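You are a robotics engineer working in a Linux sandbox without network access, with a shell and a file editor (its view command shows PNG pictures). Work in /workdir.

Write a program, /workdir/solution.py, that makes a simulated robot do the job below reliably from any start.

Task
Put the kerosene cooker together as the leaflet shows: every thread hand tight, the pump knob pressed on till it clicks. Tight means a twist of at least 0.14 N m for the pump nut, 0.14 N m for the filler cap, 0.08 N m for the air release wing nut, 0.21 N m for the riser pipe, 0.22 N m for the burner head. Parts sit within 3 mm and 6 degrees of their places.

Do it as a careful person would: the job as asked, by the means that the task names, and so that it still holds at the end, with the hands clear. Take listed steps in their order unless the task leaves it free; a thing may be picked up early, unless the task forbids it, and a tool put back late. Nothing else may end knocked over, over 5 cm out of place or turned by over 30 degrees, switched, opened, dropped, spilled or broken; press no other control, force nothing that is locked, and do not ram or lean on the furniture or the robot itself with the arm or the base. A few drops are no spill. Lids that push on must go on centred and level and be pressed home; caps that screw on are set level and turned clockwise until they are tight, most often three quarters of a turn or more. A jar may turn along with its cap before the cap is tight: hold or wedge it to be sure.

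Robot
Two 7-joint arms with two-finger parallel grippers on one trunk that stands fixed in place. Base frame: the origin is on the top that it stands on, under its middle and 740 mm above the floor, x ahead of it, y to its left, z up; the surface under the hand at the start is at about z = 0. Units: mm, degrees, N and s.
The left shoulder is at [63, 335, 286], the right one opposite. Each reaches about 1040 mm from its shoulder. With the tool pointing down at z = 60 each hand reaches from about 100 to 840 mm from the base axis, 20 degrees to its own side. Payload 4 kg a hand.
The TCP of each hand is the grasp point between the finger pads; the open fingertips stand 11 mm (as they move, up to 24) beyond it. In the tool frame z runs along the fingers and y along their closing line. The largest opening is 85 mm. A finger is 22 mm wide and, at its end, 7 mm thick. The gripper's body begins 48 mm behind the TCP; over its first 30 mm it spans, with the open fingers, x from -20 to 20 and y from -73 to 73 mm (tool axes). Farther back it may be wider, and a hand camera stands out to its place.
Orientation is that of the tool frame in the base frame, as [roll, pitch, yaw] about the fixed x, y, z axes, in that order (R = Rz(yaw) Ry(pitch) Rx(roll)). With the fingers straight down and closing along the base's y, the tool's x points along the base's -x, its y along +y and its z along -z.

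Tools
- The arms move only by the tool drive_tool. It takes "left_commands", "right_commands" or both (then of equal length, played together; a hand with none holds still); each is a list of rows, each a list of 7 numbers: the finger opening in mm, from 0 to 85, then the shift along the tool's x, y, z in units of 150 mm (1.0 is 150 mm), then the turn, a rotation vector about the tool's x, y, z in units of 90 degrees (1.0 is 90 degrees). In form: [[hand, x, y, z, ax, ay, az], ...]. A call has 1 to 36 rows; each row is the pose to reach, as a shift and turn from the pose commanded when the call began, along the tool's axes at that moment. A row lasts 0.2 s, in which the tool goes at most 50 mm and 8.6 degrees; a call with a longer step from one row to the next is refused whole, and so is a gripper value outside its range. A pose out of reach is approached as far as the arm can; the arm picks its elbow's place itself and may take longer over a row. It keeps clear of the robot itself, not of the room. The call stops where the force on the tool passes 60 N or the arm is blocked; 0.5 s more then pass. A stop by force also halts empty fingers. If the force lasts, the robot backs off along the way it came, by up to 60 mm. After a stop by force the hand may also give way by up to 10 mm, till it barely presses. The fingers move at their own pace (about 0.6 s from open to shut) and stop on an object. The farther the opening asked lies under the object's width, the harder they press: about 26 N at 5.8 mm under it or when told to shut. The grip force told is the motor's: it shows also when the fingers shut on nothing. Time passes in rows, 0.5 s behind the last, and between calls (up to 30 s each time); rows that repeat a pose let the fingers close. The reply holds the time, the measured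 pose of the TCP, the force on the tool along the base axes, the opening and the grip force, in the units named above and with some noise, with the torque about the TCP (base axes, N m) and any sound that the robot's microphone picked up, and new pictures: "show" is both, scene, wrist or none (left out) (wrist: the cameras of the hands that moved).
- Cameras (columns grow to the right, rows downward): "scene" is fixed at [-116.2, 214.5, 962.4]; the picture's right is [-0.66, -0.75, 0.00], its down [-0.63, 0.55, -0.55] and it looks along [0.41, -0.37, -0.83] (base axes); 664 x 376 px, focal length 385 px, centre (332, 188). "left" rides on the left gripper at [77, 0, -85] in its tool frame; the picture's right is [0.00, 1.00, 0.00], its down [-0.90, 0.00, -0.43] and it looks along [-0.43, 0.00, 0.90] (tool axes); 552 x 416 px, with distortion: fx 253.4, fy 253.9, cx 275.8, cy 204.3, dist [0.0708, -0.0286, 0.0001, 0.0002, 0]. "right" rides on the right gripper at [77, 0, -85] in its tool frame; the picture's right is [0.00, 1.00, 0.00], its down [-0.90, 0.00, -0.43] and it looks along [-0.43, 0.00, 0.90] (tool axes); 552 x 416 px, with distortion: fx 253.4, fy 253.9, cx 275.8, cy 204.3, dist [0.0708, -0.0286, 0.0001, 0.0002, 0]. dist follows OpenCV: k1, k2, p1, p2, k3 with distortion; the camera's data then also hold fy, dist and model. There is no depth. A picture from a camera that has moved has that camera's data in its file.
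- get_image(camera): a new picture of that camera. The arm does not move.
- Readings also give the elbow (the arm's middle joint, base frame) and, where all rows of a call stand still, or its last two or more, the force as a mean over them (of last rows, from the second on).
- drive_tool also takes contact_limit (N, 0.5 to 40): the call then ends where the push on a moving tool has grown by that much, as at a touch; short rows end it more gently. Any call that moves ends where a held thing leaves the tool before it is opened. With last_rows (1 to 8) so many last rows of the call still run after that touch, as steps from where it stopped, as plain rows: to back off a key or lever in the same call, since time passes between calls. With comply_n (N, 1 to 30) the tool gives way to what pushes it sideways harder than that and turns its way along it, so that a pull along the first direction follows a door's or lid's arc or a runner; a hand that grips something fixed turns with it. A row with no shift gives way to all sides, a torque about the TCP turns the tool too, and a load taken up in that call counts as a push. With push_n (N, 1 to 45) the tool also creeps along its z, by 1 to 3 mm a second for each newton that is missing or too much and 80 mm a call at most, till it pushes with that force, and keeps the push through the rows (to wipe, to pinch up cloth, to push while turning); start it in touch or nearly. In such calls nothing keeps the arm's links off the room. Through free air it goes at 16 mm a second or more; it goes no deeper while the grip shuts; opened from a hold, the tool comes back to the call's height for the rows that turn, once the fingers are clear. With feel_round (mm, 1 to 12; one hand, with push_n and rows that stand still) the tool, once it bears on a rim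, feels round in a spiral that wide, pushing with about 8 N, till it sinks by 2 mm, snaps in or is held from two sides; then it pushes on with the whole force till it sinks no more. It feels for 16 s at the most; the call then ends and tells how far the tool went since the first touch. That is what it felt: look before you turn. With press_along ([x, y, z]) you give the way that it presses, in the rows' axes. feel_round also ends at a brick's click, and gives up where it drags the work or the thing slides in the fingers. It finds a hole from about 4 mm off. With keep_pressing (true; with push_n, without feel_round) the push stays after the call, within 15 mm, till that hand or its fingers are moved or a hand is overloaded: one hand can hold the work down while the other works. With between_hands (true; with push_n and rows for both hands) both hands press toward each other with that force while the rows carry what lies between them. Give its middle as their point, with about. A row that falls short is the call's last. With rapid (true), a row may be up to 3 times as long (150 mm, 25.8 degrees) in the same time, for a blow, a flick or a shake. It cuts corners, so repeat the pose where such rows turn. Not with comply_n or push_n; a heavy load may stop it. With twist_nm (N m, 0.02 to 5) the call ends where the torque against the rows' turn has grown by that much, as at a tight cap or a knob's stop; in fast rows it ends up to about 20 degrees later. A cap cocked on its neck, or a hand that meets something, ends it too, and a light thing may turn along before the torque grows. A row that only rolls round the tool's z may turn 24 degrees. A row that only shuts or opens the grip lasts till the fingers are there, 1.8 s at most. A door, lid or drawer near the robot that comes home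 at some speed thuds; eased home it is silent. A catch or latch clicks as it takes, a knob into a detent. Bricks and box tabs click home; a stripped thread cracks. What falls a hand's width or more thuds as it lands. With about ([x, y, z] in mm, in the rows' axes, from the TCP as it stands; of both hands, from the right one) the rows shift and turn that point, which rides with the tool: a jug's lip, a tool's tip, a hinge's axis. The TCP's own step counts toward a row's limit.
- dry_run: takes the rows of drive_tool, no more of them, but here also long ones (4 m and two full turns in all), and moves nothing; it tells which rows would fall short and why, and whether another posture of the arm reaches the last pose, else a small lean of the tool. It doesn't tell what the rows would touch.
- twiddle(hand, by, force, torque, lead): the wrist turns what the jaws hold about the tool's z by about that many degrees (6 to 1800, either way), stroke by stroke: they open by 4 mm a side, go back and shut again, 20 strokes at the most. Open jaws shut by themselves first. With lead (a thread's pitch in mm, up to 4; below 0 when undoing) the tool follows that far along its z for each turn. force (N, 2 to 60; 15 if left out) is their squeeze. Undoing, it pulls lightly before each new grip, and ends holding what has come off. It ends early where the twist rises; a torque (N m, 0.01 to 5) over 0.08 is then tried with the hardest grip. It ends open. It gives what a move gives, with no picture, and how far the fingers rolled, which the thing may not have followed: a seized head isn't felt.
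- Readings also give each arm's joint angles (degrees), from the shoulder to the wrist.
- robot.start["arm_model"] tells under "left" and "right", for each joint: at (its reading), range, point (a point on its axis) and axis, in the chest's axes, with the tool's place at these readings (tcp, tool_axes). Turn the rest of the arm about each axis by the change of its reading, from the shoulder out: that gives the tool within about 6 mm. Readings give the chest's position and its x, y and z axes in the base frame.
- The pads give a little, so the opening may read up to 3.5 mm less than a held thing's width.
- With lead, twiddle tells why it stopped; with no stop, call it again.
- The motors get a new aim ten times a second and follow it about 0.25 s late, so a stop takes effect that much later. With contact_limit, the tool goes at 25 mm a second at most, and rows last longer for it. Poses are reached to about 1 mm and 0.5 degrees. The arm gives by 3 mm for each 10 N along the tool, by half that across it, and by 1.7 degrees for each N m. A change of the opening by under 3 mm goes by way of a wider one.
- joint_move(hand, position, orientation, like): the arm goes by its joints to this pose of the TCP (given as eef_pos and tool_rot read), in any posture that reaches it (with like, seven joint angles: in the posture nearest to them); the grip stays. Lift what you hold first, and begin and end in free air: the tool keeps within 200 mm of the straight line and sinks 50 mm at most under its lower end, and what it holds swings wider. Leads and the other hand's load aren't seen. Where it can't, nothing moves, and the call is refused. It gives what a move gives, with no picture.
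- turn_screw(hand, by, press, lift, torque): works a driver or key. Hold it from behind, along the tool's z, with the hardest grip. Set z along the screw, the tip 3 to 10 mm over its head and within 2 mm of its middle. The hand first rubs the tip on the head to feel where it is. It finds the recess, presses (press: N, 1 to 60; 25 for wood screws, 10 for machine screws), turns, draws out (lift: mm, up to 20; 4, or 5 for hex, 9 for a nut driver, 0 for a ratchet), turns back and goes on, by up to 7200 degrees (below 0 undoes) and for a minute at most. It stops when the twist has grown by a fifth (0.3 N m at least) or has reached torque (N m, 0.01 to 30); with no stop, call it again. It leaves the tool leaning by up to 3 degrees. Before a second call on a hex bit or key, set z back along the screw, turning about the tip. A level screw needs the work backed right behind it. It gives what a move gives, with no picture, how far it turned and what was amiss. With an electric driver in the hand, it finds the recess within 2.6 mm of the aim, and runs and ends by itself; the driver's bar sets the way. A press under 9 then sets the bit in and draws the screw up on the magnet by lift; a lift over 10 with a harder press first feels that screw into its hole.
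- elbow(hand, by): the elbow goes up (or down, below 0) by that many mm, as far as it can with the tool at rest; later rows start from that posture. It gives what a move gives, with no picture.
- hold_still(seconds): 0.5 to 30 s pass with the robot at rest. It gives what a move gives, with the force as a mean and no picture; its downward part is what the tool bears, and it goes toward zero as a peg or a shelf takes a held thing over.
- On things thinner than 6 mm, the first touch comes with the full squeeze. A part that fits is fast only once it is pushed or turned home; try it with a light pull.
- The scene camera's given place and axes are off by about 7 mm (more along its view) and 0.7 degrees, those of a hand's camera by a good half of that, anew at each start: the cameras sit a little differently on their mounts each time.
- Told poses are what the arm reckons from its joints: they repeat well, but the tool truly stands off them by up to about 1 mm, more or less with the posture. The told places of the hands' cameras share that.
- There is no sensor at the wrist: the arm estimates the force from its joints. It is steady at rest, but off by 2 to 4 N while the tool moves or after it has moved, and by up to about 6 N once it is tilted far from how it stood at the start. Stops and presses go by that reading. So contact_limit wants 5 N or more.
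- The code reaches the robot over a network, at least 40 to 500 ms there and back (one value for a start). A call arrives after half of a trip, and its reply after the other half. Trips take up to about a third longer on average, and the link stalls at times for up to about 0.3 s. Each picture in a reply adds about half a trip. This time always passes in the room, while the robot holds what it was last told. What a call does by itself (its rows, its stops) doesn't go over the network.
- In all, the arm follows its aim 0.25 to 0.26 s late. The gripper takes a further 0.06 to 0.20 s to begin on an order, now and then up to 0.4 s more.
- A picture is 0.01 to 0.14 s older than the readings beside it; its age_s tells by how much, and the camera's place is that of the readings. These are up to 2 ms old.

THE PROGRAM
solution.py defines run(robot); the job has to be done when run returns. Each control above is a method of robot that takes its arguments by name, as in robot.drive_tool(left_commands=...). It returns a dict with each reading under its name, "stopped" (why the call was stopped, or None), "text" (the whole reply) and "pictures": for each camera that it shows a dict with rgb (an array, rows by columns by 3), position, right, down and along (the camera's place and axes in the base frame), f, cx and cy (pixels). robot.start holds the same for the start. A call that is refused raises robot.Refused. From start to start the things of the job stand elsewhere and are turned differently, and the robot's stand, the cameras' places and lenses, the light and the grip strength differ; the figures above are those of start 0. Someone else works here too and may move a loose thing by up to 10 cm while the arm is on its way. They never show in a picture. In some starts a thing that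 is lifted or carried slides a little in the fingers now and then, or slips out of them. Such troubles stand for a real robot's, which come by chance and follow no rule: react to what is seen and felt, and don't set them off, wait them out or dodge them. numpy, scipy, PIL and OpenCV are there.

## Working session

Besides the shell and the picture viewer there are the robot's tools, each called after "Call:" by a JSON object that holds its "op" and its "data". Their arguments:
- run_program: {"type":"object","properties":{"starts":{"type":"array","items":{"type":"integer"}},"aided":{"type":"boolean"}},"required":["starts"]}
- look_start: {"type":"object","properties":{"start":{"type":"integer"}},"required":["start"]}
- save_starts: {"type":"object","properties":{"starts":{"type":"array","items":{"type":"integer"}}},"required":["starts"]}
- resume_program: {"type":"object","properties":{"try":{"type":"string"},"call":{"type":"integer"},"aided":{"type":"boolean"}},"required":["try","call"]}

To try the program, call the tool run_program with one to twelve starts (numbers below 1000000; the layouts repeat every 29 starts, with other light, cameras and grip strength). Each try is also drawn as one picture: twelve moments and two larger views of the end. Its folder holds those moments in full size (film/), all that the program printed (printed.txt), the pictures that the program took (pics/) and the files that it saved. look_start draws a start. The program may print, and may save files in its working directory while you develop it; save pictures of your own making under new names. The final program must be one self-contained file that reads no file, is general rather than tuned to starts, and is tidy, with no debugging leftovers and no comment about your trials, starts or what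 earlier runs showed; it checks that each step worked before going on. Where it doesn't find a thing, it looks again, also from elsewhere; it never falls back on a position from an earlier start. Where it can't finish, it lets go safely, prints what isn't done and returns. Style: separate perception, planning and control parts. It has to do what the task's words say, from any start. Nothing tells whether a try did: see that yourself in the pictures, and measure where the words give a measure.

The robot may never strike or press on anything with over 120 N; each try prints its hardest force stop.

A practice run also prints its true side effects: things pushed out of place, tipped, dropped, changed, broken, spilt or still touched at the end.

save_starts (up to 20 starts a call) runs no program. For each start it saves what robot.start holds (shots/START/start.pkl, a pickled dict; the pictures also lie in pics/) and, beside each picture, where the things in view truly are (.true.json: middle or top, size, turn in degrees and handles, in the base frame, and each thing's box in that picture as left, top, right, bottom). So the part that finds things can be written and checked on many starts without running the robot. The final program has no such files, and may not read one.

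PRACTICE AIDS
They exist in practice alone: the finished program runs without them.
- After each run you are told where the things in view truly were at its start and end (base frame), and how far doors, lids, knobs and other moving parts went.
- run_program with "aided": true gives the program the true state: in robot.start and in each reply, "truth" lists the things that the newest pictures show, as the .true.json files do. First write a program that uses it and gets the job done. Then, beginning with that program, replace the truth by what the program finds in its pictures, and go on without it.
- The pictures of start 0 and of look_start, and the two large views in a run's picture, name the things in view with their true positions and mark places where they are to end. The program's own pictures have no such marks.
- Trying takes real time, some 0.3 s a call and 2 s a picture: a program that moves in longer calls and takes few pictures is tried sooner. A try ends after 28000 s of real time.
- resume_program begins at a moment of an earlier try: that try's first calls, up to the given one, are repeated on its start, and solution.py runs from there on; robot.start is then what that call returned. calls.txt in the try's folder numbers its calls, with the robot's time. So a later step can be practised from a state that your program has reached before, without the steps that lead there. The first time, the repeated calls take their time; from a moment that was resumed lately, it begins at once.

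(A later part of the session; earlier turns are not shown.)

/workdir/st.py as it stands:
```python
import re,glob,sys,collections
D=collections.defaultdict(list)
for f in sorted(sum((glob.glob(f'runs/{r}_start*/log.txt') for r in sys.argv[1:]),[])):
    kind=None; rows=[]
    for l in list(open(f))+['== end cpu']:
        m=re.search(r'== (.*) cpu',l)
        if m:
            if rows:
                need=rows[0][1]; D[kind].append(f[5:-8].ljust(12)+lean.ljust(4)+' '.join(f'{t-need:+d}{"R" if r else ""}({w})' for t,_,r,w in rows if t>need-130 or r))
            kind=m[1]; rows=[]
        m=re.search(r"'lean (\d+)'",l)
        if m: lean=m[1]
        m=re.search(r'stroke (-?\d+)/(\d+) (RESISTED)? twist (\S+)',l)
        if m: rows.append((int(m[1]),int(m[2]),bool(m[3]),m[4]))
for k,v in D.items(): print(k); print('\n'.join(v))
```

Call:
{"op": "run_program", "data": {"starts": [65,42,63,68,64,69,72,76,81,84,86,56]}}

```text
start 65: the program ran to its end; ended at 843 s after 288 calls; force stops 0; side effects: none; picture: runs/024_start65/film.png
truly, at the start (base frame, mm): cooker tank middle [380.0, -275.0, 57.0], turned 85.0 degrees; pump plunger middle [98.0, -123.0, 46.0], turned -93.0 degrees; fibre washer middle [169.0, -487.0, 18.0], turned -90.0 degrees; priming dish middle [-15.0, -627.0, 7.0], turned 176.0 degrees; inner burner cap middle [106.0, -575.0, 13.0], turned -98.0 degrees; outer burner cap middle [46.0, -454.0, 15.0], turned -142.0 degrees; cooker leg middle [110.0, 84.0, 106.0], turned -93.0 degrees; cooker leg middle [107.0, 33.0, 106.0], turned -93.0 degrees; cooker leg middle [104.0, -19.0, 106.0], turned -93.0 degrees; cooker leg middle [101.0, -71.0, 106.0], turned -93.0 degrees; pan support middle [397.0, -1.0, 11.0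], turned 95.0 degrees; pump nut middle [397.0, -420.0, 8.0], turned 5.0 degrees; pump knob middle [309.0, -669.0, 21.0], turned 144.0 degrees; filler cap middle [358.0, -648.0, 17.0], turned -178.0 degrees; air release wing nut middle [316.0, -502.0, 22.0], turned 66.0 degrees; riser pipe middle [258.0, -780.0, 32.0], turned 129.0 degrees
truly, at the end (base frame, mm): cooker tank middle [380.0, -275.0, 57.0], turned 85.0 degrees; pump plunger middle [98.0, -123.0, 46.0], turned -93.0 degrees; fibre washer middle [169.0, -487.0, 18.0], turned -90.0 degrees; priming dish middle [-15.0, -627.0, 7.0], turned 176.0 degrees; inner burner cap middle [106.0, -575.0, 13.0], turned -98.0 degrees; outer burner cap middle [46.0, -454.0, 15.0], turned -142.0 degrees; cooker leg middle [317.0, -201.0, 130.0], turned 103.0 degrees; cooker leg middle [454.0, -212.0, 130.0], turned -136.0 degrees; cooker leg middle [443.0, -349.0, 130.0], turned 82.0 degrees; cooker leg middle [306.0, -338.0, 130.0], turned -173.0 degrees; pan support middle [380.0, -275.0, 227.0], turned 85.0 degrees; pump nut middle [397.0, -420.0, 8.0], turned 5.0 degrees; pump knob middle [309.0, -669.0, 21.0], turned 144.0 degrees; filler cap middle [358.0, -648.0, 17.0], turned -178.0 degrees; air release wing nut middle [316.0, -502.0, 22.0], turned 66.0 degrees; riser pipe middle [258.0, -780.0, 32.0], turned 129.0 degrees
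cooker leg: it slipped out of the fingers
cooker leg: it slipped out of the fingers
cooker leg: it slipped out of the fingers

start 42: the program ran to its end; ended at 626 s after 223 calls; force stops 0; side effects: none; picture: runs/024_start42/film.png
truly, at the start (base frame, mm): cooker tank middle [243.0, -154.0, 57.0], turned 48.0 degrees; pump plunger middle [202.0, 40.0, 46.0], turned -80.0 degrees; fibre washer middle [219.0, -337.0, 18.0], turned -90.0 degrees; priming dish middle [431.0, -428.0, 15.0], turned 87.0 degrees; inner burner cap middle [534.0, -588.0, 11.0], turned 106.0 degrees; outer burner cap middle [456.0, -110.0, 15.0], turned -174.0 degrees; cooker leg middle [165.0, 245.0, 106.0], turned -80.0 degrees; cooker leg middle [174.0, 193.0, 106.0], turned -80.0 degrees; cooker leg middle [183.0, 142.0, 106.0], turned -80.0 degrees; cooker leg middle [193.0, 91.0, 106.0], turned -80.0 degrees; pan support middle [422.0, 149.0, 11.0], turned -70.0 degrees; pump nut middle [305.0, -625.0, 8.0], turned 117.0 degrees; pump knob middle [304.0, -337.0, 21.0], turned 131.0 degrees; filler cap middle [450.0, -224.0, 9.0], turned -130.0 degrees; riser pipe middle [262.0, -612.0, 12.0], turned -34.0 degrees; burner head middle [517.0, -303.0, 26.0], turned -148.0 degrees
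truly, at the end (base frame, mm): cooker tank middle [243.0, -154.0, 57.0], turned 48.0 degrees; pump plunger middle [196.0, 41.0, 46.0], turned -89.0 degrees; fibre washer middle [219.0, -337.0, 18.0], turned -90.0 degrees; priming dish middle [431.0, -428.0, 15.0], turned 87.0 degrees; inner burner cap middle [534.0, -588.0, 11.0], turned 106.0 degrees; outer burner cap middle [456.0, -110.0, 15.0], turned -174.0 degrees; cooker leg middle [340.0, -150.0, 130.0], turned -127.0 degrees; cooker leg middle [248.0, -251.0, 130.0], turned -137.0 degrees; cooker leg middle [239.0, -57.0, 130.0], turned -92.0 degrees; cooker leg middle [146.0, -158.0, 130.0], turned -56.0 degrees; pan support middle [243.0, -153.0, 227.0], turned -42.0 degrees; pump nut middle [305.0, -625.0, 8.0], turned 117.0 degrees; filler cap middle [450.0, -224.0, 9.0], turned -130.0 degrees; riser pipe middle [262.0, -612.0, 12.0], turned -34.0 degrees; burner head middle [517.0, -303.0, 26.0], turned -148.0 degrees; chutney cup middle [419.0, 503.0, 16.0], turned -90.0 degrees
cooker leg: it slipped out of the fingers
solution.py:2538: UserWarning: Gimbal lock detected. Setting third angle to zero since it is not possible to uniquely determine all angles.
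  t0 = _time.process_time(); r = f(*a, **k); _S['cpu'] = _time.process_time() - t0
cooker leg: it slipped out of the fingers

start 63: the program ran to its end; ended at 1369 s after 570 calls; force stops 0; side effects: none; picture: runs/024_start63/film.png
truly, at the start (base frame, mm): cooker tank middle [362.0, -261.0, 57.0], turned 1.0 degrees; pump plunger middle [182.0, -149.0, 46.0], turned -94.0 degrees; fibre washer middle [219.0, -437.0, 18.0], turned -90.0 degrees; priming dish middle [207.0, -316.0, 7.0], turned 50.0 degrees; inner burner cap middle [509.0, -638.0, 11.0], turned -28.0 degrees; outer burner cap middle [215.0, -509.0, 23.0], turned -155.0 degrees; cooker leg middle [197.0, 59.0, 106.0], turned -94.0 degrees; cooker leg middle [193.0, 7.0, 106.0], turned -94.0 degrees; cooker leg middle [189.0, -45.0, 106.0], turned -94.0 degrees; cooker leg middle [185.0, -97.0, 106.0], turned -94.0 degrees; pan support middle [412.0, -32.0, 11.0], turned 76.0 degrees; pump knob middle [444.0, -445.0, 21.0], turned -100.0 degrees; filler cap middle [353.0, -461.0, 17.0], turned 10.0 degrees; air release wing nut middle [579.0, -569.0, 14.0], turned -46.0 degrees; riser pipe middle [83.0, -681.0, 32.0], turned 131.0 degrees; burner head middle [507.0, -323.0, 26.0], turned 145.0 degrees
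truly, at the end (base frame, mm): cooker tank middle [361.0, -261.0, 57.0], turned 1.0 degrees; pump plunger middle [415.0, -260.0, 118.0], turned 134.0 degrees; priming dish middle [361.0, -261.0, 145.0], turned 43.0 degrees; outer burner cap middle [361.0, -261.0, 196.0], turned -89.0 degrees; cooker leg middle [291.0, -194.0, 130.0], turned -138.0 degrees; cooker leg middle [294.0, -331.0, 130.0], turned -168.0 degrees; cooker leg middle [428.0, -191.0, 130.0], turned -139.0 degrees; cooker leg middle [431.0, -328.0, 130.0], turned -153.0 degrees; pan support middle [360.0, -260.0, 227.0], turned 1.0 degrees; pump nut middle [415.0, -260.0, 112.0], turned -133.0 degrees; pump knob middle [415.0, -260.0, 162.0], turned -67.0 degrees; filler cap middle [307.0, -262.0, 95.0], turned 172.0 degrees; air release wing nut middle [362.0, -317.0, 100.0], turned -159.0 degrees; riser pipe middle [361.0, -261.0, 120.0], turned -118.0 degrees; burner head middle [361.0, -261.0, 168.0], turned -57.0 degrees; chutney cup middle [419.0, 403.0, 16.0], turned -90.0 degrees
fibre washer: done
pump plunger: done
air release wing nut: it slipped out of the fingers
air release wing nut: done
filler cap: done
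pump nut: done
pump knob: done
riser pipe: done
priming dish: done
burner head: done
inner burner cap: done
outer burner cap: done
cooker leg: done
cooker leg: done
cooker leg: done
cooker leg: done
pan support: done

start 68: the program ran to its end; ended at 1506 s after 627 calls; force stops 0; side effects: none; picture: runs/024_start68/film.png
truly, at the start (base frame, mm): cooker tank middle [327.0, -436.0, 57.0], turned 176.0 degrees; fibre washer middle [169.0, -587.0, 18.0], turned -90.0 degrees; priming dish middle [182.0, -416.0, 7.0], turned 145.0 degrees; inner burner cap middle [88.0, -578.0, 11.0], turned -71.0 degrees; outer burner cap middle [255.0, -777.0, 23.0], turned 133.0 degrees; cooker leg middle [125.0, -33.0, 106.0], turned -99.0 degrees; cooker leg middle [117.0, -84.0, 106.0], turned -99.0 degrees; cooker leg middle [108.0, -135.0, 106.0], turned -99.0 degrees; cooker leg middle [100.0, -187.0, 106.0], turned -99.0 degrees; pan support middle [354.0, -164.0, 11.0], turned 38.0 degrees; pump nut middle [61.0, -716.0, 8.0], turned -179.0 degrees; pump knob middle [81.0, -630.0, 13.0], turned -16.0 degrees; filler cap middle [66.0, -422.0, 9.0], turned 83.0 degrees; air release wing nut middle [296.0, -852.0, 14.0], turned -13.0 degrees; riser pipe middle [290.0, -577.0, 40.0], turned -147.0 degrees; burner head middle [368.0, -807.0, 34.0], turned -135.0 degrees
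truly, at the end (base frame, mm): cooker tank middle [327.0, -435.0, 57.0], turned 176.0 degrees; fibre washer middle [328.0, -435.0, 87.0], turned -109.0 degrees; priming dish middle [327.0, -435.0, 145.0], turned -15.0 degrees; outer burner cap middle [327.0, -435.0, 196.0], turned 174.0 degrees; cooker leg middle [391.0, -508.0, 130.0], turned 152.0 degrees; cooker leg middle [264.0, -362.0, 130.0], turned -177.0 degrees; cooker leg middle [254.0, -499.0, 130.0], turned 152.0 degrees; cooker leg middle [401.0, -371.0, 130.0], turned -178.0 degrees; pan support middle [327.0, -434.0, 227.0], turned -94.0 degrees; pump nut middle [273.0, -431.0, 112.0], turned 7.0 degrees; pump knob middle [273.0, -431.0, 162.0], turned 56.0 degrees; filler cap middle [381.0, -439.0, 95.0], turned 45.0 degrees; air release wing nut middle [331.0, -379.0, 100.0], turned 76.0 degrees; riser pipe middle [327.0, -435.0, 120.0], turned -78.0 degrees; burner head middle [327.0, -435.0, 168.0], turned -45.0 degrees; chutney cup middle [369.0, 253.0, 16.0], turned -90.0 degrees
fibre washer: done
pump plunger: done
air release wing nut: done
filler cap: done
pump nut: done
pump knob: done
riser pipe: done
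priming dish: done
burner head: done
inner burner cap: done
outer burner cap: done
cooker leg: done
cooker leg: done
cooker leg: done
cooker leg: done
pan support: it isn't where it was seen
pan support: done

start 64: the program ran to its end; ended at 1595 s after 597 calls; force stops 0; side effects: none; picture: runs/024_start64/film.png
truly, at the start (base frame, mm): cooker tank middle [278.0, -135.0, 57.0], turned 158.0 degrees; pump plunger middle [167.0, 23.0, 46.0], turned -93.0 degrees; fibre washer middle [219.0, -337.0, 18.0], turned -90.0 degrees; priming dish middle [450.0, -178.0, 7.0], turned -26.0 degrees; inner burner cap middle [518.0, -222.0, 11.0], turned 86.0 degrees; outer burner cap middle [543.0, -308.0, 15.0], turned -174.0 degrees; cooker leg middle [180.0, 230.0, 106.0], turned -93.0 degrees; cooker leg middle [177.0, 178.0, 106.0], turned -93.0 degrees; cooker leg middle [173.0, 126.0, 106.0], turned -93.0 degrees; cooker leg middle [170.0, 74.0, 106.0], turned -93.0 degrees; pan support middle [435.0, 141.0, 11.0], turned -171.0 degrees; pump nut middle [238.0, -630.0, 8.0], turned -102.0 degrees; pump knob middle [403.0, -612.0, 13.0], turned 58.0 degrees; filler cap middle [125.0, -413.0, 9.0], turned 179.0 degrees; air release wing nut middle [157.0, -570.0, 14.0], turned 89.0 degrees; riser pipe middle [382.0, -539.0, 40.0], turned 100.0 degrees
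truly, at the end (base frame, mm): cooker tank middle [277.0, -134.0, 57.0], turned 159.0 degrees; pump plunger middle [226.0, -114.0, 118.0], turned -111.0 degrees; fibre washer middle [277.0, -134.0, 87.0], turned -157.0 degrees; priming dish middle [277.0, -134.0, 145.0], turned -39.0 degrees; inner burner cap middle [277.0, -134.0, 192.0], turned 65.0 degrees; outer burner cap middle [277.0, -134.0, 196.0], turned -106.0 degrees; cooker leg middle [188.0, -173.0, 130.0], turned -89.0 degrees; cooker leg middle [366.0, -95.0, 130.0], turned -130.0 degrees; cooker leg middle [316.0, -223.0, 130.0], turned -145.0 degrees; pan support middle [276.0, -134.0, 227.0], turned -111.0 degrees; pump nut middle [227.0, -114.0, 112.0], turned -19.0 degrees; filler cap middle [327.0, -153.0, 95.0], turned 43.0 degrees; air release wing nut middle [297.0, -82.0, 100.0], turned -42.0 degrees; riser pipe middle [277.0, -134.0, 120.0], turned 143.0 degrees; burner head middle [277.0, -134.0, 168.0], turned -112.0 degrees; chutney cup middle [419.0, 503.0, 16.0], turned -90.0 degrees
fibre washer: done
pump plunger: done
air release wing nut: done
filler cap: it isn't where it was seen
filler cap: done
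pump nut: it isn't where it was seen
pump nut: done
pump knob: done
riser pipe: done
priming dish: done
burner head: done
inner burner cap: done
outer burner cap: done
cooker leg: it slipped out of the fingers
cooker leg: done
cooker leg: done
cooker leg: done
cooker leg: done
pan support: done

start 69: the program ran to its end; ended at 1614 s after 457 calls; force stops 0; side effects: none; picture: runs/024_start69/film.png
truly, at the start (base frame, mm): cooker tank middle [369.0, -264.0, 57.0], turned -75.0 degrees; pump plunger middle [119.0, -141.0, 46.0], turned -86.0 degrees; fibre washer middle [219.0, -437.0, 18.0], turned -90.0 degrees; priming dish middle [532.0, -450.0, 7.0], turned -71.0 degrees; inner burner cap middle [290.0, -730.0, 11.0], turned 14.0 degrees; outer burner cap middle [148.0, -284.0, 15.0], turned 42.0 degrees; cooker leg middle [104.0, 67.0, 106.0], turned -86.0 degrees; cooker leg middle [107.0, 15.0, 106.0], turned -86.0 degrees; cooker leg middle [111.0, -37.0, 106.0], turned -86.0 degrees; cooker leg middle [115.0, -89.0, 106.0], turned -86.0 degrees; pan support middle [409.0, 36.0, 11.0], turned -118.0 degrees; pump nut middle [220.0, -251.0, 8.0], turned 158.0 degrees; pump knob middle [108.0, -633.0, 13.0], turned 53.0 degrees; filler cap middle [128.0, -407.0, 9.0], turned 135.0 degrees; air release wing nut middle [137.0, -503.0, 14.0], turned -151.0 degrees; riser pipe middle [216.0, -605.0, 40.0], turned -4.0 degrees
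truly, at the end (base frame, mm): cooker tank middle [369.0, -264.0, 57.0], turned -75.0 degrees; pump plunger middle [382.0, -316.0, 118.0], turned 45.0 degrees; priming dish middle [532.0, -450.0, 7.0], turned -71.0 degrees; inner burner cap middle [290.0, -730.0, 11.0], turned 14.0 degrees; outer burner cap middle [148.0, -284.0, 15.0], turned 42.0 degrees; cooker leg middle [104.0, 67.0, 106.0], turned -86.0 degrees; cooker leg middle [107.0, 15.0, 106.0], turned -86.0 degrees; cooker leg middle [111.0, -37.0, 106.0], turned -86.0 degrees; cooker leg middle [115.0, -89.0, 106.0], turned -86.0 degrees; pan support middle [409.0, 36.0, 11.0], turned -118.0 degrees; pump nut middle [220.0, -251.0, 8.0], turned 158.0 degrees; pump knob middle [108.0, -633.0, 13.0], turned 53.0 degrees; filler cap middle [128.0, -407.0, 9.0], turned 135.0 degrees; air release wing nut middle [339.0, -254.0, 84.0], turned 160.0 degrees; riser pipe middle [216.0, -605.0, 40.0], turned -4.0 degrees; burner head middle [383.0, -551.0, 34.0], turned -58.0 degrees
fibre washer: done
pump plunger: it isn't where it was seen
pump plunger: done
air release wing nut: it can't be lined up
air release wing nut: the fingers lost it between two strokes
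air release wing nut: there is no way to take it
air release wing nut: there is no way to take it
Stopped: the air release wing nut is nowhere to be seen. Not done: air release wing nut, filler cap, pump nut, pump knob, riser pipe, priming dish, burner head, inner burner cap, outer burner cap, cooker leg, cooker leg, cooker leg, cooker leg, pan support.

start 72: the program ran to its end; ended at 1283 s after 533 calls; force stops 0; side effects: none; picture: runs/024_start72/film.png
truly, at the start (base frame, mm): cooker tank middle [390.0, -60.0, 57.0], turned 66.0 degrees; fibre washer middle [219.0, -287.0, 18.0], turned -90.0 degrees; priming dish middle [395.0, -262.0, 15.0], turned -166.0 degrees; inner burner cap middle [236.0, -191.0, 11.0], turned 133.0 degrees; outer burner cap middle [522.0, -475.0, 15.0], turned 24.0 degrees; cooker leg middle [178.0, 285.0, 106.0], turned -83.0 degrees; cooker leg middle [184.0, 233.0, 106.0], turned -83.0 degrees; cooker leg middle [190.0, 181.0, 106.0], turned -83.0 degrees; cooker leg middle [196.0, 130.0, 106.0], turned -83.0 degrees; pan support middle [408.0, 204.0, 11.0], turned 12.0 degrees; pump knob middle [414.0, -582.0, 13.0], turned 50.0 degrees; air release wing nut middle [325.0, -422.0, 22.0], turned 87.0 degrees; riser pipe middle [64.0, -214.0, 32.0], turned 47.0 degrees; burner head middle [210.0, -432.0, 34.0], turned 90.0 degrees; parts board middle [330.0, -375.0, 8.0], turned -90.0 degrees; cooker leaflet middle [697.0, -210.0, 133.0], turned -93.0 degrees
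truly, at the end (base frame, mm): cooker tank middle [390.0, -61.0, 57.0], turned 66.0 degrees; pump plunger middle [412.0, -12.0, 118.0], turned -85.0 degrees; fibre washer middle [390.0, -62.0, 87.0], turned -144.0 degrees; priming dish middle [390.0, -62.0, 145.0], turned 171.0 degrees; inner burner cap middle [390.0, -61.0, 192.0], turned 154.0 degrees; outer burner cap middle [390.0, -61.0, 196.0], turned 76.0 degrees; cooker leg middle [300.0, -96.0, 130.0], turned -136.0 degrees; cooker leg middle [481.0, -26.0, 130.0], turned -122.0 degrees; cooker leg middle [425.0, -152.0, 130.0], turned -136.0 degrees; cooker leg middle [355.0, 29.0, 130.0], turned -107.0 degrees; pan support middle [390.0, -62.0, 227.0], turned 66.0 degrees; pump nut middle [412.0, -12.0, 112.0], turned 115.0 degrees; pump knob middle [412.0, -12.0, 162.0], turned 116.0 degrees; filler cap middle [368.0, -111.0, 95.0], turned -99.0 degrees; air release wing nut middle [441.0, -84.0, 100.0], turned -54.0 degrees; riser pipe middle [390.0, -61.0, 120.0], turned 58.0 degrees
fibre washer: done
pump plunger: done
air release wing nut: done
filler cap: done
pump nut: done
pump knob: done
riser pipe: done
priming dish: done
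burner head: done
inner burner cap: done
outer burner cap: done
cooker leg: done
cooker leg: done
cooker leg: done
cooker leg: done
pan support: done

start 76: the program ran to its end; ended at 948 s after 329 calls; force stops 0; side effects: none; picture: runs/024_start76/film.png
truly, at the start (base frame, mm): cooker tank middle [276.0, -455.0, 57.0], turned -32.0 degrees; pump plunger middle [176.0, -259.0, 46.0], turned -90.0 degrees; fibre washer middle [216.0, -642.0, 18.0], turned -90.0 degrees; priming dish middle [300.0, -898.0, 7.0], turned 107.0 degrees; inner burner cap middle [430.0, -706.0, 19.0], turned -29.0 degrees; outer burner cap middle [286.0, -678.0, 23.0], turned 41.0 degrees; cooker leg middle [177.0, -51.0, 106.0], turned -90.0 degrees; cooker leg middle [177.0, -103.0, 106.0], turned -90.0 degrees; cooker leg middle [177.0, -155.0, 106.0], turned -90.0 degrees; cooker leg middle [177.0, -207.0, 106.0], turned -90.0 degrees; pan support middle [390.0, -180.0, 11.0], turned -176.0 degrees; pump nut middle [429.0, -838.0, 16.0], turned -23.0 degrees; pump knob middle [125.0, -587.0, 13.0], turned -84.0 degrees; filler cap middle [116.0, -495.0, 9.0], turned -130.0 degrees; air release wing nut middle [465.0, -538.0, 14.0], turned -111.0 degrees; riser pipe middle [450.0, -396.0, 32.0], turned -13.0 degrees
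truly, at the end (base frame, mm): cooker tank middle [276.0, -455.0, 57.0], turned -32.0 degrees; pump plunger middle [321.0, -484.0, 118.0], turned 10.0 degrees; fibre washer middle [276.0, -455.0, 88.0], turned -121.0 degrees; priming dish middle [300.0, -898.0, 7.0], turned 107.0 degrees; inner burner cap middle [430.0, -706.0, 19.0], turned -29.0 degrees; outer burner cap middle [286.0, -678.0, 23.0], turned 41.0 degrees; cooker leg middle [177.0, -51.0, 106.0], turned -90.0 degrees; cooker leg middle [177.0, -103.0, 106.0], turned -90.0 degrees; cooker leg middle [177.0, -155.0, 106.0], turned -90.0 degrees; cooker leg middle [177.0, -207.0, 106.0], turned -90.0 degrees; pan support middle [390.0, -180.0, 11.0], turned -176.0 degrees; pump nut middle [429.0, -838.0, 16.0], turned -23.0 degrees; pump knob middle [125.0, -587.0, 13.0], turned -84.0 degrees; filler cap middle [116.0, -495.0, 9.0], turned -130.0 degrees; air release wing nut middle [465.0, -538.0, 14.0], turned -111.0 degrees; riser pipe middle [450.0, -396.0, 32.0], turned -13.0 degrees
fibre washer: done
pump plunger: it isn't where it was seen
pump plunger: it doesn't sit in its place
Stopped: the pump plunger is nowhere to be seen. Not done: pump plunger, air release wing nut, filler cap, pump nut, pump knob, riser pipe, priming dish, burner head, inner burner cap, outer burner cap, cooker leg, cooker leg, cooker leg, cooker leg, pan support.

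start 81: the program ran to its end; ended at 1481 s after 554 calls; force stops 0; side effects: none; picture: runs/024_start81/film.png
truly, at the start (base frame, mm): cooker tank middle [404.0, -16.0, 57.0], turned -44.0 degrees; fibre washer middle [196.0, -235.0, 18.0], turned -87.0 degrees; inner burner cap middle [436.0, -231.0, 19.0], turned 10.0 degrees; outer burner cap middle [532.0, -424.0, 15.0], turned 41.0 degrees; cooker leg middle [201.0, 311.0, 106.0], turned -95.0 degrees; cooker leg middle [196.0, 259.0, 106.0], turned -95.0 degrees; cooker leg middle [192.0, 207.0, 106.0], turned -95.0 degrees; cooker leg middle [187.0, 155.0, 106.0], turned -95.0 degrees; pan support middle [377.0, 244.0, 11.0], turned 92.0 degrees; pump nut middle [298.0, -427.0, 16.0], turned 77.0 degrees; pump knob middle [452.0, -495.0, 13.0], turned -175.0 degrees; filler cap middle [192.0, -432.0, 17.0], turned 49.0 degrees; air release wing nut middle [183.0, -303.0, 22.0], turned 50.0 degrees; riser pipe middle [290.0, -554.0, 32.0], turned 12.0 degrees; burner head middle [629.0, -360.0, 26.0], turned -43.0 degrees; cooker leaflet middle [683.0, -29.0, 133.0], turned -98.0 degrees
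truly, at the end (base frame, mm): cooker tank middle [403.0, -16.0, 57.0], turned -44.0 degrees; pump plunger middle [442.0, -54.0, 118.0], turned -90.0 degrees; priming dish middle [404.0, -17.0, 145.0], turned -167.0 degrees; outer burner cap middle [403.0, -17.0, 196.0], turned 103.0 degrees; cooker leg middle [500.0, -14.0, 130.0], turned -95.0 degrees; cooker leg middle [405.0, -113.0, 130.0], turned -139.0 degrees; cooker leg middle [306.0, -18.0, 130.0], turned -93.0 degrees; cooker leg middle [401.0, 81.0, 130.0], turned -62.0 degrees; pan support middle [403.0, -16.0, 227.0], turned 46.0 degrees; pump nut middle [442.0, -53.0, 112.0], turned -97.0 degrees; pump knob middle [442.0, -54.0, 162.0], turned -143.0 degrees; filler cap middle [364.0, 21.0, 95.0], turned 153.0 degrees; air release wing nut middle [364.0, -56.0, 100.0], turned 36.0 degrees; riser pipe middle [403.0, -16.0, 120.0], turned -153.0 degrees; burner head middle [403.0, -16.0, 168.0], turned 97.0 degrees; parts board middle [311.0, -318.0, 8.0], turned -87.0 degrees
fibre washer: done
pump plunger: done
air release wing nut: done
filler cap: done
pump nut: done
pump knob: done
riser pipe: done
priming dish: done
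burner head: done
inner burner cap: done
outer burner cap: done
cooker leg: done
cooker leg: done
cooker leg: done
cooker leg: done
pan support: done

start 84: the program ran to its end; ended at 1411 s after 577 calls; force stops 0; side effects: none; picture: runs/024_start84/film.png
truly, at the start (base frame, mm): cooker tank middle [300.0, -151.0, 57.0], turned 6.0 degrees; pump plunger middle [151.0, 41.0, 46.0], turned -97.0 degrees; fibre washer middle [240.0, -332.0, 18.0], turned -86.0 degrees; priming dish middle [305.0, -316.0, 15.0], turned 110.0 degrees; inner burner cap middle [368.0, -513.0, 19.0], turned 36.0 degrees; outer burner cap middle [548.0, -141.0, 15.0], turned 18.0 degrees; cooker leg middle [176.0, 247.0, 106.0], turned -97.0 degrees; cooker leg middle [170.0, 195.0, 106.0], turned -97.0 degrees; cooker leg middle [163.0, 144.0, 106.0], turned -97.0 degrees; cooker leg middle [157.0, 92.0, 106.0], turned -97.0 degrees; pan support middle [429.0, 140.0, 11.0], turned -101.0 degrees; pump nut middle [311.0, -446.0, 16.0], turned -44.0 degrees; pump knob middle [260.0, -634.0, 13.0], turned -152.0 degrees; filler cap middle [92.0, -194.0, 9.0], turned -27.0 degrees; air release wing nut middle [269.0, -587.0, 14.0], turned -50.0 degrees; riser pipe middle [476.0, -205.0, 32.0], turned 158.0 degrees
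truly, at the end (base frame, mm): cooker tank middle [295.0, -154.0, 57.0], turned 7.0 degrees; pump plunger middle [348.0, -147.0, 118.0], turned -90.0 degrees; priming dish middle [296.0, -154.0, 145.0], turned 156.0 degrees; outer burner cap middle [295.0, -153.0, 196.0], turned -97.0 degrees; cooker leg middle [371.0, -213.0, 130.0], turned -150.0 degrees; cooker leg middle [235.0, -231.0, 130.0], turned -134.0 degrees; cooker leg middle [218.0, -94.0, 130.0], turned -120.0 degrees; cooker leg middle [354.0, -77.0, 130.0], turned -135.0 degrees; pan support middle [295.0, -154.0, 227.0], turned -173.0 degrees; pump nut middle [348.0, -147.0, 112.0], turned 134.0 degrees; pump knob middle [348.0, -147.0, 162.0], turned -68.0 degrees; filler cap middle [241.0, -161.0, 95.0], turned 65.0 degrees; air release wing nut middle [302.0, -209.0, 100.0], turned 118.0 degrees; riser pipe middle [295.0, -154.0, 120.0], turned 161.0 degrees; burner head middle [295.0, -154.0, 168.0], turned -146.0 degrees; chutney cup middle [419.0, 503.0, 16.0], turned -90.0 degrees
fibre washer: done
pump plunger: done
air release wing nut: done
filler cap: done
pump nut: done
pump knob: done
riser pipe: done
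priming dish: done
burner head: done
inner burner cap: it slipped out of the fingers
inner burner cap: done
outer burner cap: done
cooker leg: done
cooker leg: done
cooker leg: done
cooker leg: done
pan support: done

start 86: the program ran to its end; ended at 1597 s after 681 calls; force stops 0; side effects: none; picture: runs/024_start86/film.png
truly, at the start (base frame, mm): cooker tank middle [388.0, -308.0, 57.0], turned -127.0 degrees; fibre washer middle [219.0, -537.0, 18.0], turned -90.0 degrees; priming dish middle [174.0, -332.0, 7.0], turned 128.0 degrees; inner burner cap middle [482.0, -464.0, 11.0], turned -147.0 degrees; outer burner cap middle [115.0, -424.0, 15.0], turned -97.0 degrees; cooker leg middle [126.0, -10.0, 106.0], turned -65.0 degrees; cooker leg middle [149.0, -57.0, 106.0], turned -65.0 degrees; cooker leg middle [171.0, -103.0, 106.0], turned -65.0 degrees; cooker leg middle [193.0, -150.0, 106.0], turned -65.0 degrees; pan support middle [405.0, -52.0, 11.0], turned -85.0 degrees; pump nut middle [382.0, -522.0, 16.0], turned -58.0 degrees; pump knob middle [206.0, -497.0, 21.0], turned 172.0 degrees; filler cap middle [459.0, -569.0, 17.0], turned -142.0 degrees; air release wing nut middle [329.0, -773.0, 14.0], turned -174.0 degrees; riser pipe middle [136.0, -694.0, 32.0], turned -27.0 degrees; burner head middle [474.0, -776.0, 26.0], turned -160.0 degrees
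truly, at the end (base frame, mm): cooker tank middle [383.0, -309.0, 57.0], turned -126.0 degrees; pump plunger middle [352.0, -353.0, 118.0], turned -52.0 degrees; fibre washer middle [383.0, -309.0, 87.0], turned -19.0 degrees; priming dish middle [384.0, -310.0, 145.0], turned 137.0 degrees; inner burner cap middle [384.0, -309.0, 192.0], turned -48.0 degrees; outer burner cap middle [384.0, -310.0, 196.0], turned 18.0 degrees; cooker leg middle [399.0, -405.0, 130.0], turned -155.0 degrees; cooker leg middle [479.0, -293.0, 130.0], turned -145.0 degrees; cooker leg middle [368.0, -214.0, 130.0], turned -118.0 degrees; cooker leg middle [288.0, -325.0, 130.0], turned -130.0 degrees; pan support middle [384.0, -310.0, 227.0], turned -126.0 degrees; pump nut middle [352.0, -353.0, 112.0], turned 86.0 degrees; pump knob middle [352.0, -353.0, 162.0], turned -151.0 degrees; filler cap middle [415.0, -266.0, 95.0], turned 13.0 degrees; air release wing nut middle [338.0, -277.0, 100.0], turned 34.0 degrees; riser pipe middle [383.0, -309.0, 120.0], turned 145.0 degrees
fibre washer: done
pump plunger: done
air release wing nut: it isn't where it was seen
air release wing nut: it slipped out of the fingers
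air release wing nut: it doesn't go on
air release wing nut: done
filler cap: done
pump nut: done
pump knob: done
riser pipe: done
priming dish: it slipped out of the fingers
priming dish: the left arm refused a move (it found no way there; nothing moved)
priming dish: done
burner head: done
inner burner cap: done
outer burner cap: done
cooker leg: done
cooker leg: done
cooker leg: done
cooker leg: done
pan support: done

start 56: the program ran to its end; ended at 1837 s after 676 calls; force stops 0; side effects: none; picture: runs/024_start56/film.png
truly, at the start (base frame, mm): cooker tank middle [375.0, -93.0, 57.0], turned -96.0 degrees; fibre washer middle [196.0, -326.0, 18.0], turned -90.0 degrees; priming dish middle [185.0, -533.0, 15.0], turned 17.0 degrees; inner burner cap middle [478.0, -529.0, 14.0], turned 86.0 degrees; outer burner cap middle [168.0, -157.0, 15.0], turned 154.0 degrees; cooker leg middle [185.0, 205.0, 106.0], turned -97.0 degrees; cooker leg middle [179.0, 153.0, 106.0], turned -97.0 degrees; cooker leg middle [173.0, 102.0, 106.0], turned -97.0 degrees; cooker leg middle [167.0, 50.0, 106.0], turned -97.0 degrees; pan support middle [412.0, 150.0, 11.0], turned -100.0 degrees; pump nut middle [512.0, -518.0, 8.0], turned 0.0 degrees; pump knob middle [363.0, -598.0, 13.0], turned 145.0 degrees; filler cap middle [247.0, -345.0, 17.0], turned 125.0 degrees; air release wing nut middle [549.0, -268.0, 14.0], turned -127.0 degrees; riser pipe middle [375.0, -495.0, 40.0], turned -66.0 degrees; burner head middle [364.0, -413.0, 34.0], turned -125.0 degrees
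truly, at the end (base frame, mm): cooker tank middle [374.0, -93.0, 57.0], turned -96.0 degrees; pump plunger middle [368.0, -147.0, 118.0], turned -97.0 degrees; priming dish middle [374.0, -93.0, 145.0], turned 111.0 degrees; outer burner cap middle [373.0, -93.0, 196.0], turned 175.0 degrees; cooker leg middle [450.0, -33.0, 130.0], turned -133.0 degrees; cooker leg middle [298.0, -154.0, 130.0], turned -133.0 degrees; cooker leg middle [313.0, -17.0, 130.0], turned -118.0 degrees; cooker leg middle [434.0, -169.0, 130.0], turned -148.0 degrees; pan support middle [373.0, -93.0, 227.0], turned 174.0 degrees; pump nut middle [368.0, -147.0, 112.0], turned 167.0 degrees; pump knob middle [368.0, -147.0, 162.0], turned -145.0 degrees; filler cap middle [380.0, -40.0, 95.0], turned -95.0 degrees; air release wing nut middle [318.0, -87.0, 100.0], turned 133.0 degrees; riser pipe middle [374.0, -93.0, 120.0], turned 76.0 degrees; burner head middle [374.0, -93.0, 168.0], turned -103.0 degrees; parts board middle [307.0, -414.0, 8.0], turned -90.0 degrees
fibre washer: done
pump plunger: done
air release wing nut: done
filler cap: done
pump nut: it slipped out of the fingers
pump nut: done
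pump knob: done
riser pipe: done
priming dish: done
burner head: it slipped out of the fingers
burner head: done
inner burner cap: done
outer burner cap: done
cooker leg: done
cooker leg: done
cooker leg: done
cooker leg: done
pan support: done
```

```bash
cd /workdir && python st.py 024 2>&1 | tail -70
```

```text
air release wing nut
024_start56 0   +0(0.07) +2R(0.29)
024_start63 0   -1(0.08) +0R(0.20)
024_start64 8   +0(0.11) +1R(0.33)
024_start68 0   -7R(-0.17) -4R(-0.05) +2R(0.46)
024_start69 0   
024_start72 0   +0(0.15) +1R(0.20)
024_start81 0   +0R(0.37)
024_start84 0   -1R(0.38) -1R(0.24)
024_start86 0   +0(0.11) +1R(0.26)
filler cap
024_start56 0   +20R(-0.16) +50R(-0.13)
024_start63 0   +9R(-0.20) +18R(-0.21)
024_start64 0   -120(-0.06) +2R(-0.06) +9R(-0.07)
024_start68 0   +61R(-0.20) +67R(-0.15)
024_start72 0   -120(0.05) +35R(-0.09) +38R(-0.09)
024_start81 0   -6R(-0.17) -3R(0.07)
024_start84 0   -120(0.01) -2R(-0.05) -1R(-0.10)
024_start86 0   +32R(-0.04) +43R(-0.02)
pump nut
024_start56 0   -60(-0.03) +42R(-0.11) +59R(-0.20)
024_start63 0   -120(-0.01) +3R(-0.07) +13R(-0.05)
024_start64 0   +16R(-0.27) +56(0.20) +84R(-0.10)
024_start68 0   -120(-0.15) +18R(0.01) +58(-0.06) +75R(0.02)
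024_start72 0   +20R(-0.14) +23R(-0.05)
024_start81 8   -120(-0.01) +0R(-0.05) +1R(0.01)
024_start84 0   +15R(-0.28) +55(0.17) +58R(-0.26)
024_start86 0   -120(-0.02) +18R(0.04) +35R(-0.08)
riser pipe
024_start56 0   -120(0.04) -40(-0.03) +39R(-0.25) +49R(0.05)
024_start63 0   -120(0.02) -40(0.03) +40(-0.08) +120(0.15) +129R(0.09) +141R(0.07)
024_start64 0   -90(-0.04) +0(0.12) +60R(-0.03) +84R(0.10)
024_start68 0   -840R(0.23) -80(-0.09) -71R(0.00) -31(0.19) +2R(0.03) +7R(0.08)
024_start72 0   -120(0.03) -40(-0.03) +40(0.16) +54R(0.07) +70R(-0.04)
024_start81 0   -90(-0.08) +0(-0.07) +7R(-0.08) +9R(-0.08)
024_start84 0   -120(-0.01) -40(0.12) +40(0.02) +63R(-0.12) +96R(-0.24)
024_start86 0   -90(-0.03) +0(-0.04) +18R(-0.14) +40R(0.09)
burner head
024_start56 0   -1R(-0.11) +2R(-0.10)
024_start63 0   +3R(-0.21) +10R(-0.35)
024_start64 0   -2R(-0.19) +8R(-0.22)
024_start68 0   -1002R(-0.14) -884R(-0.02) -124(-0.04) -14R(-0.03) -7R(-0.25) +8R(-0.49)
024_start72 0   -8R(-0.15) -2R(-0.11)
024_start81 0   -2R(0.01) +0R(-0.24)
024_start84 0   -2R(-0.17) +5R(-0.21)
024_start86 0   +1R(-0.07) +8R(-0.13)
```

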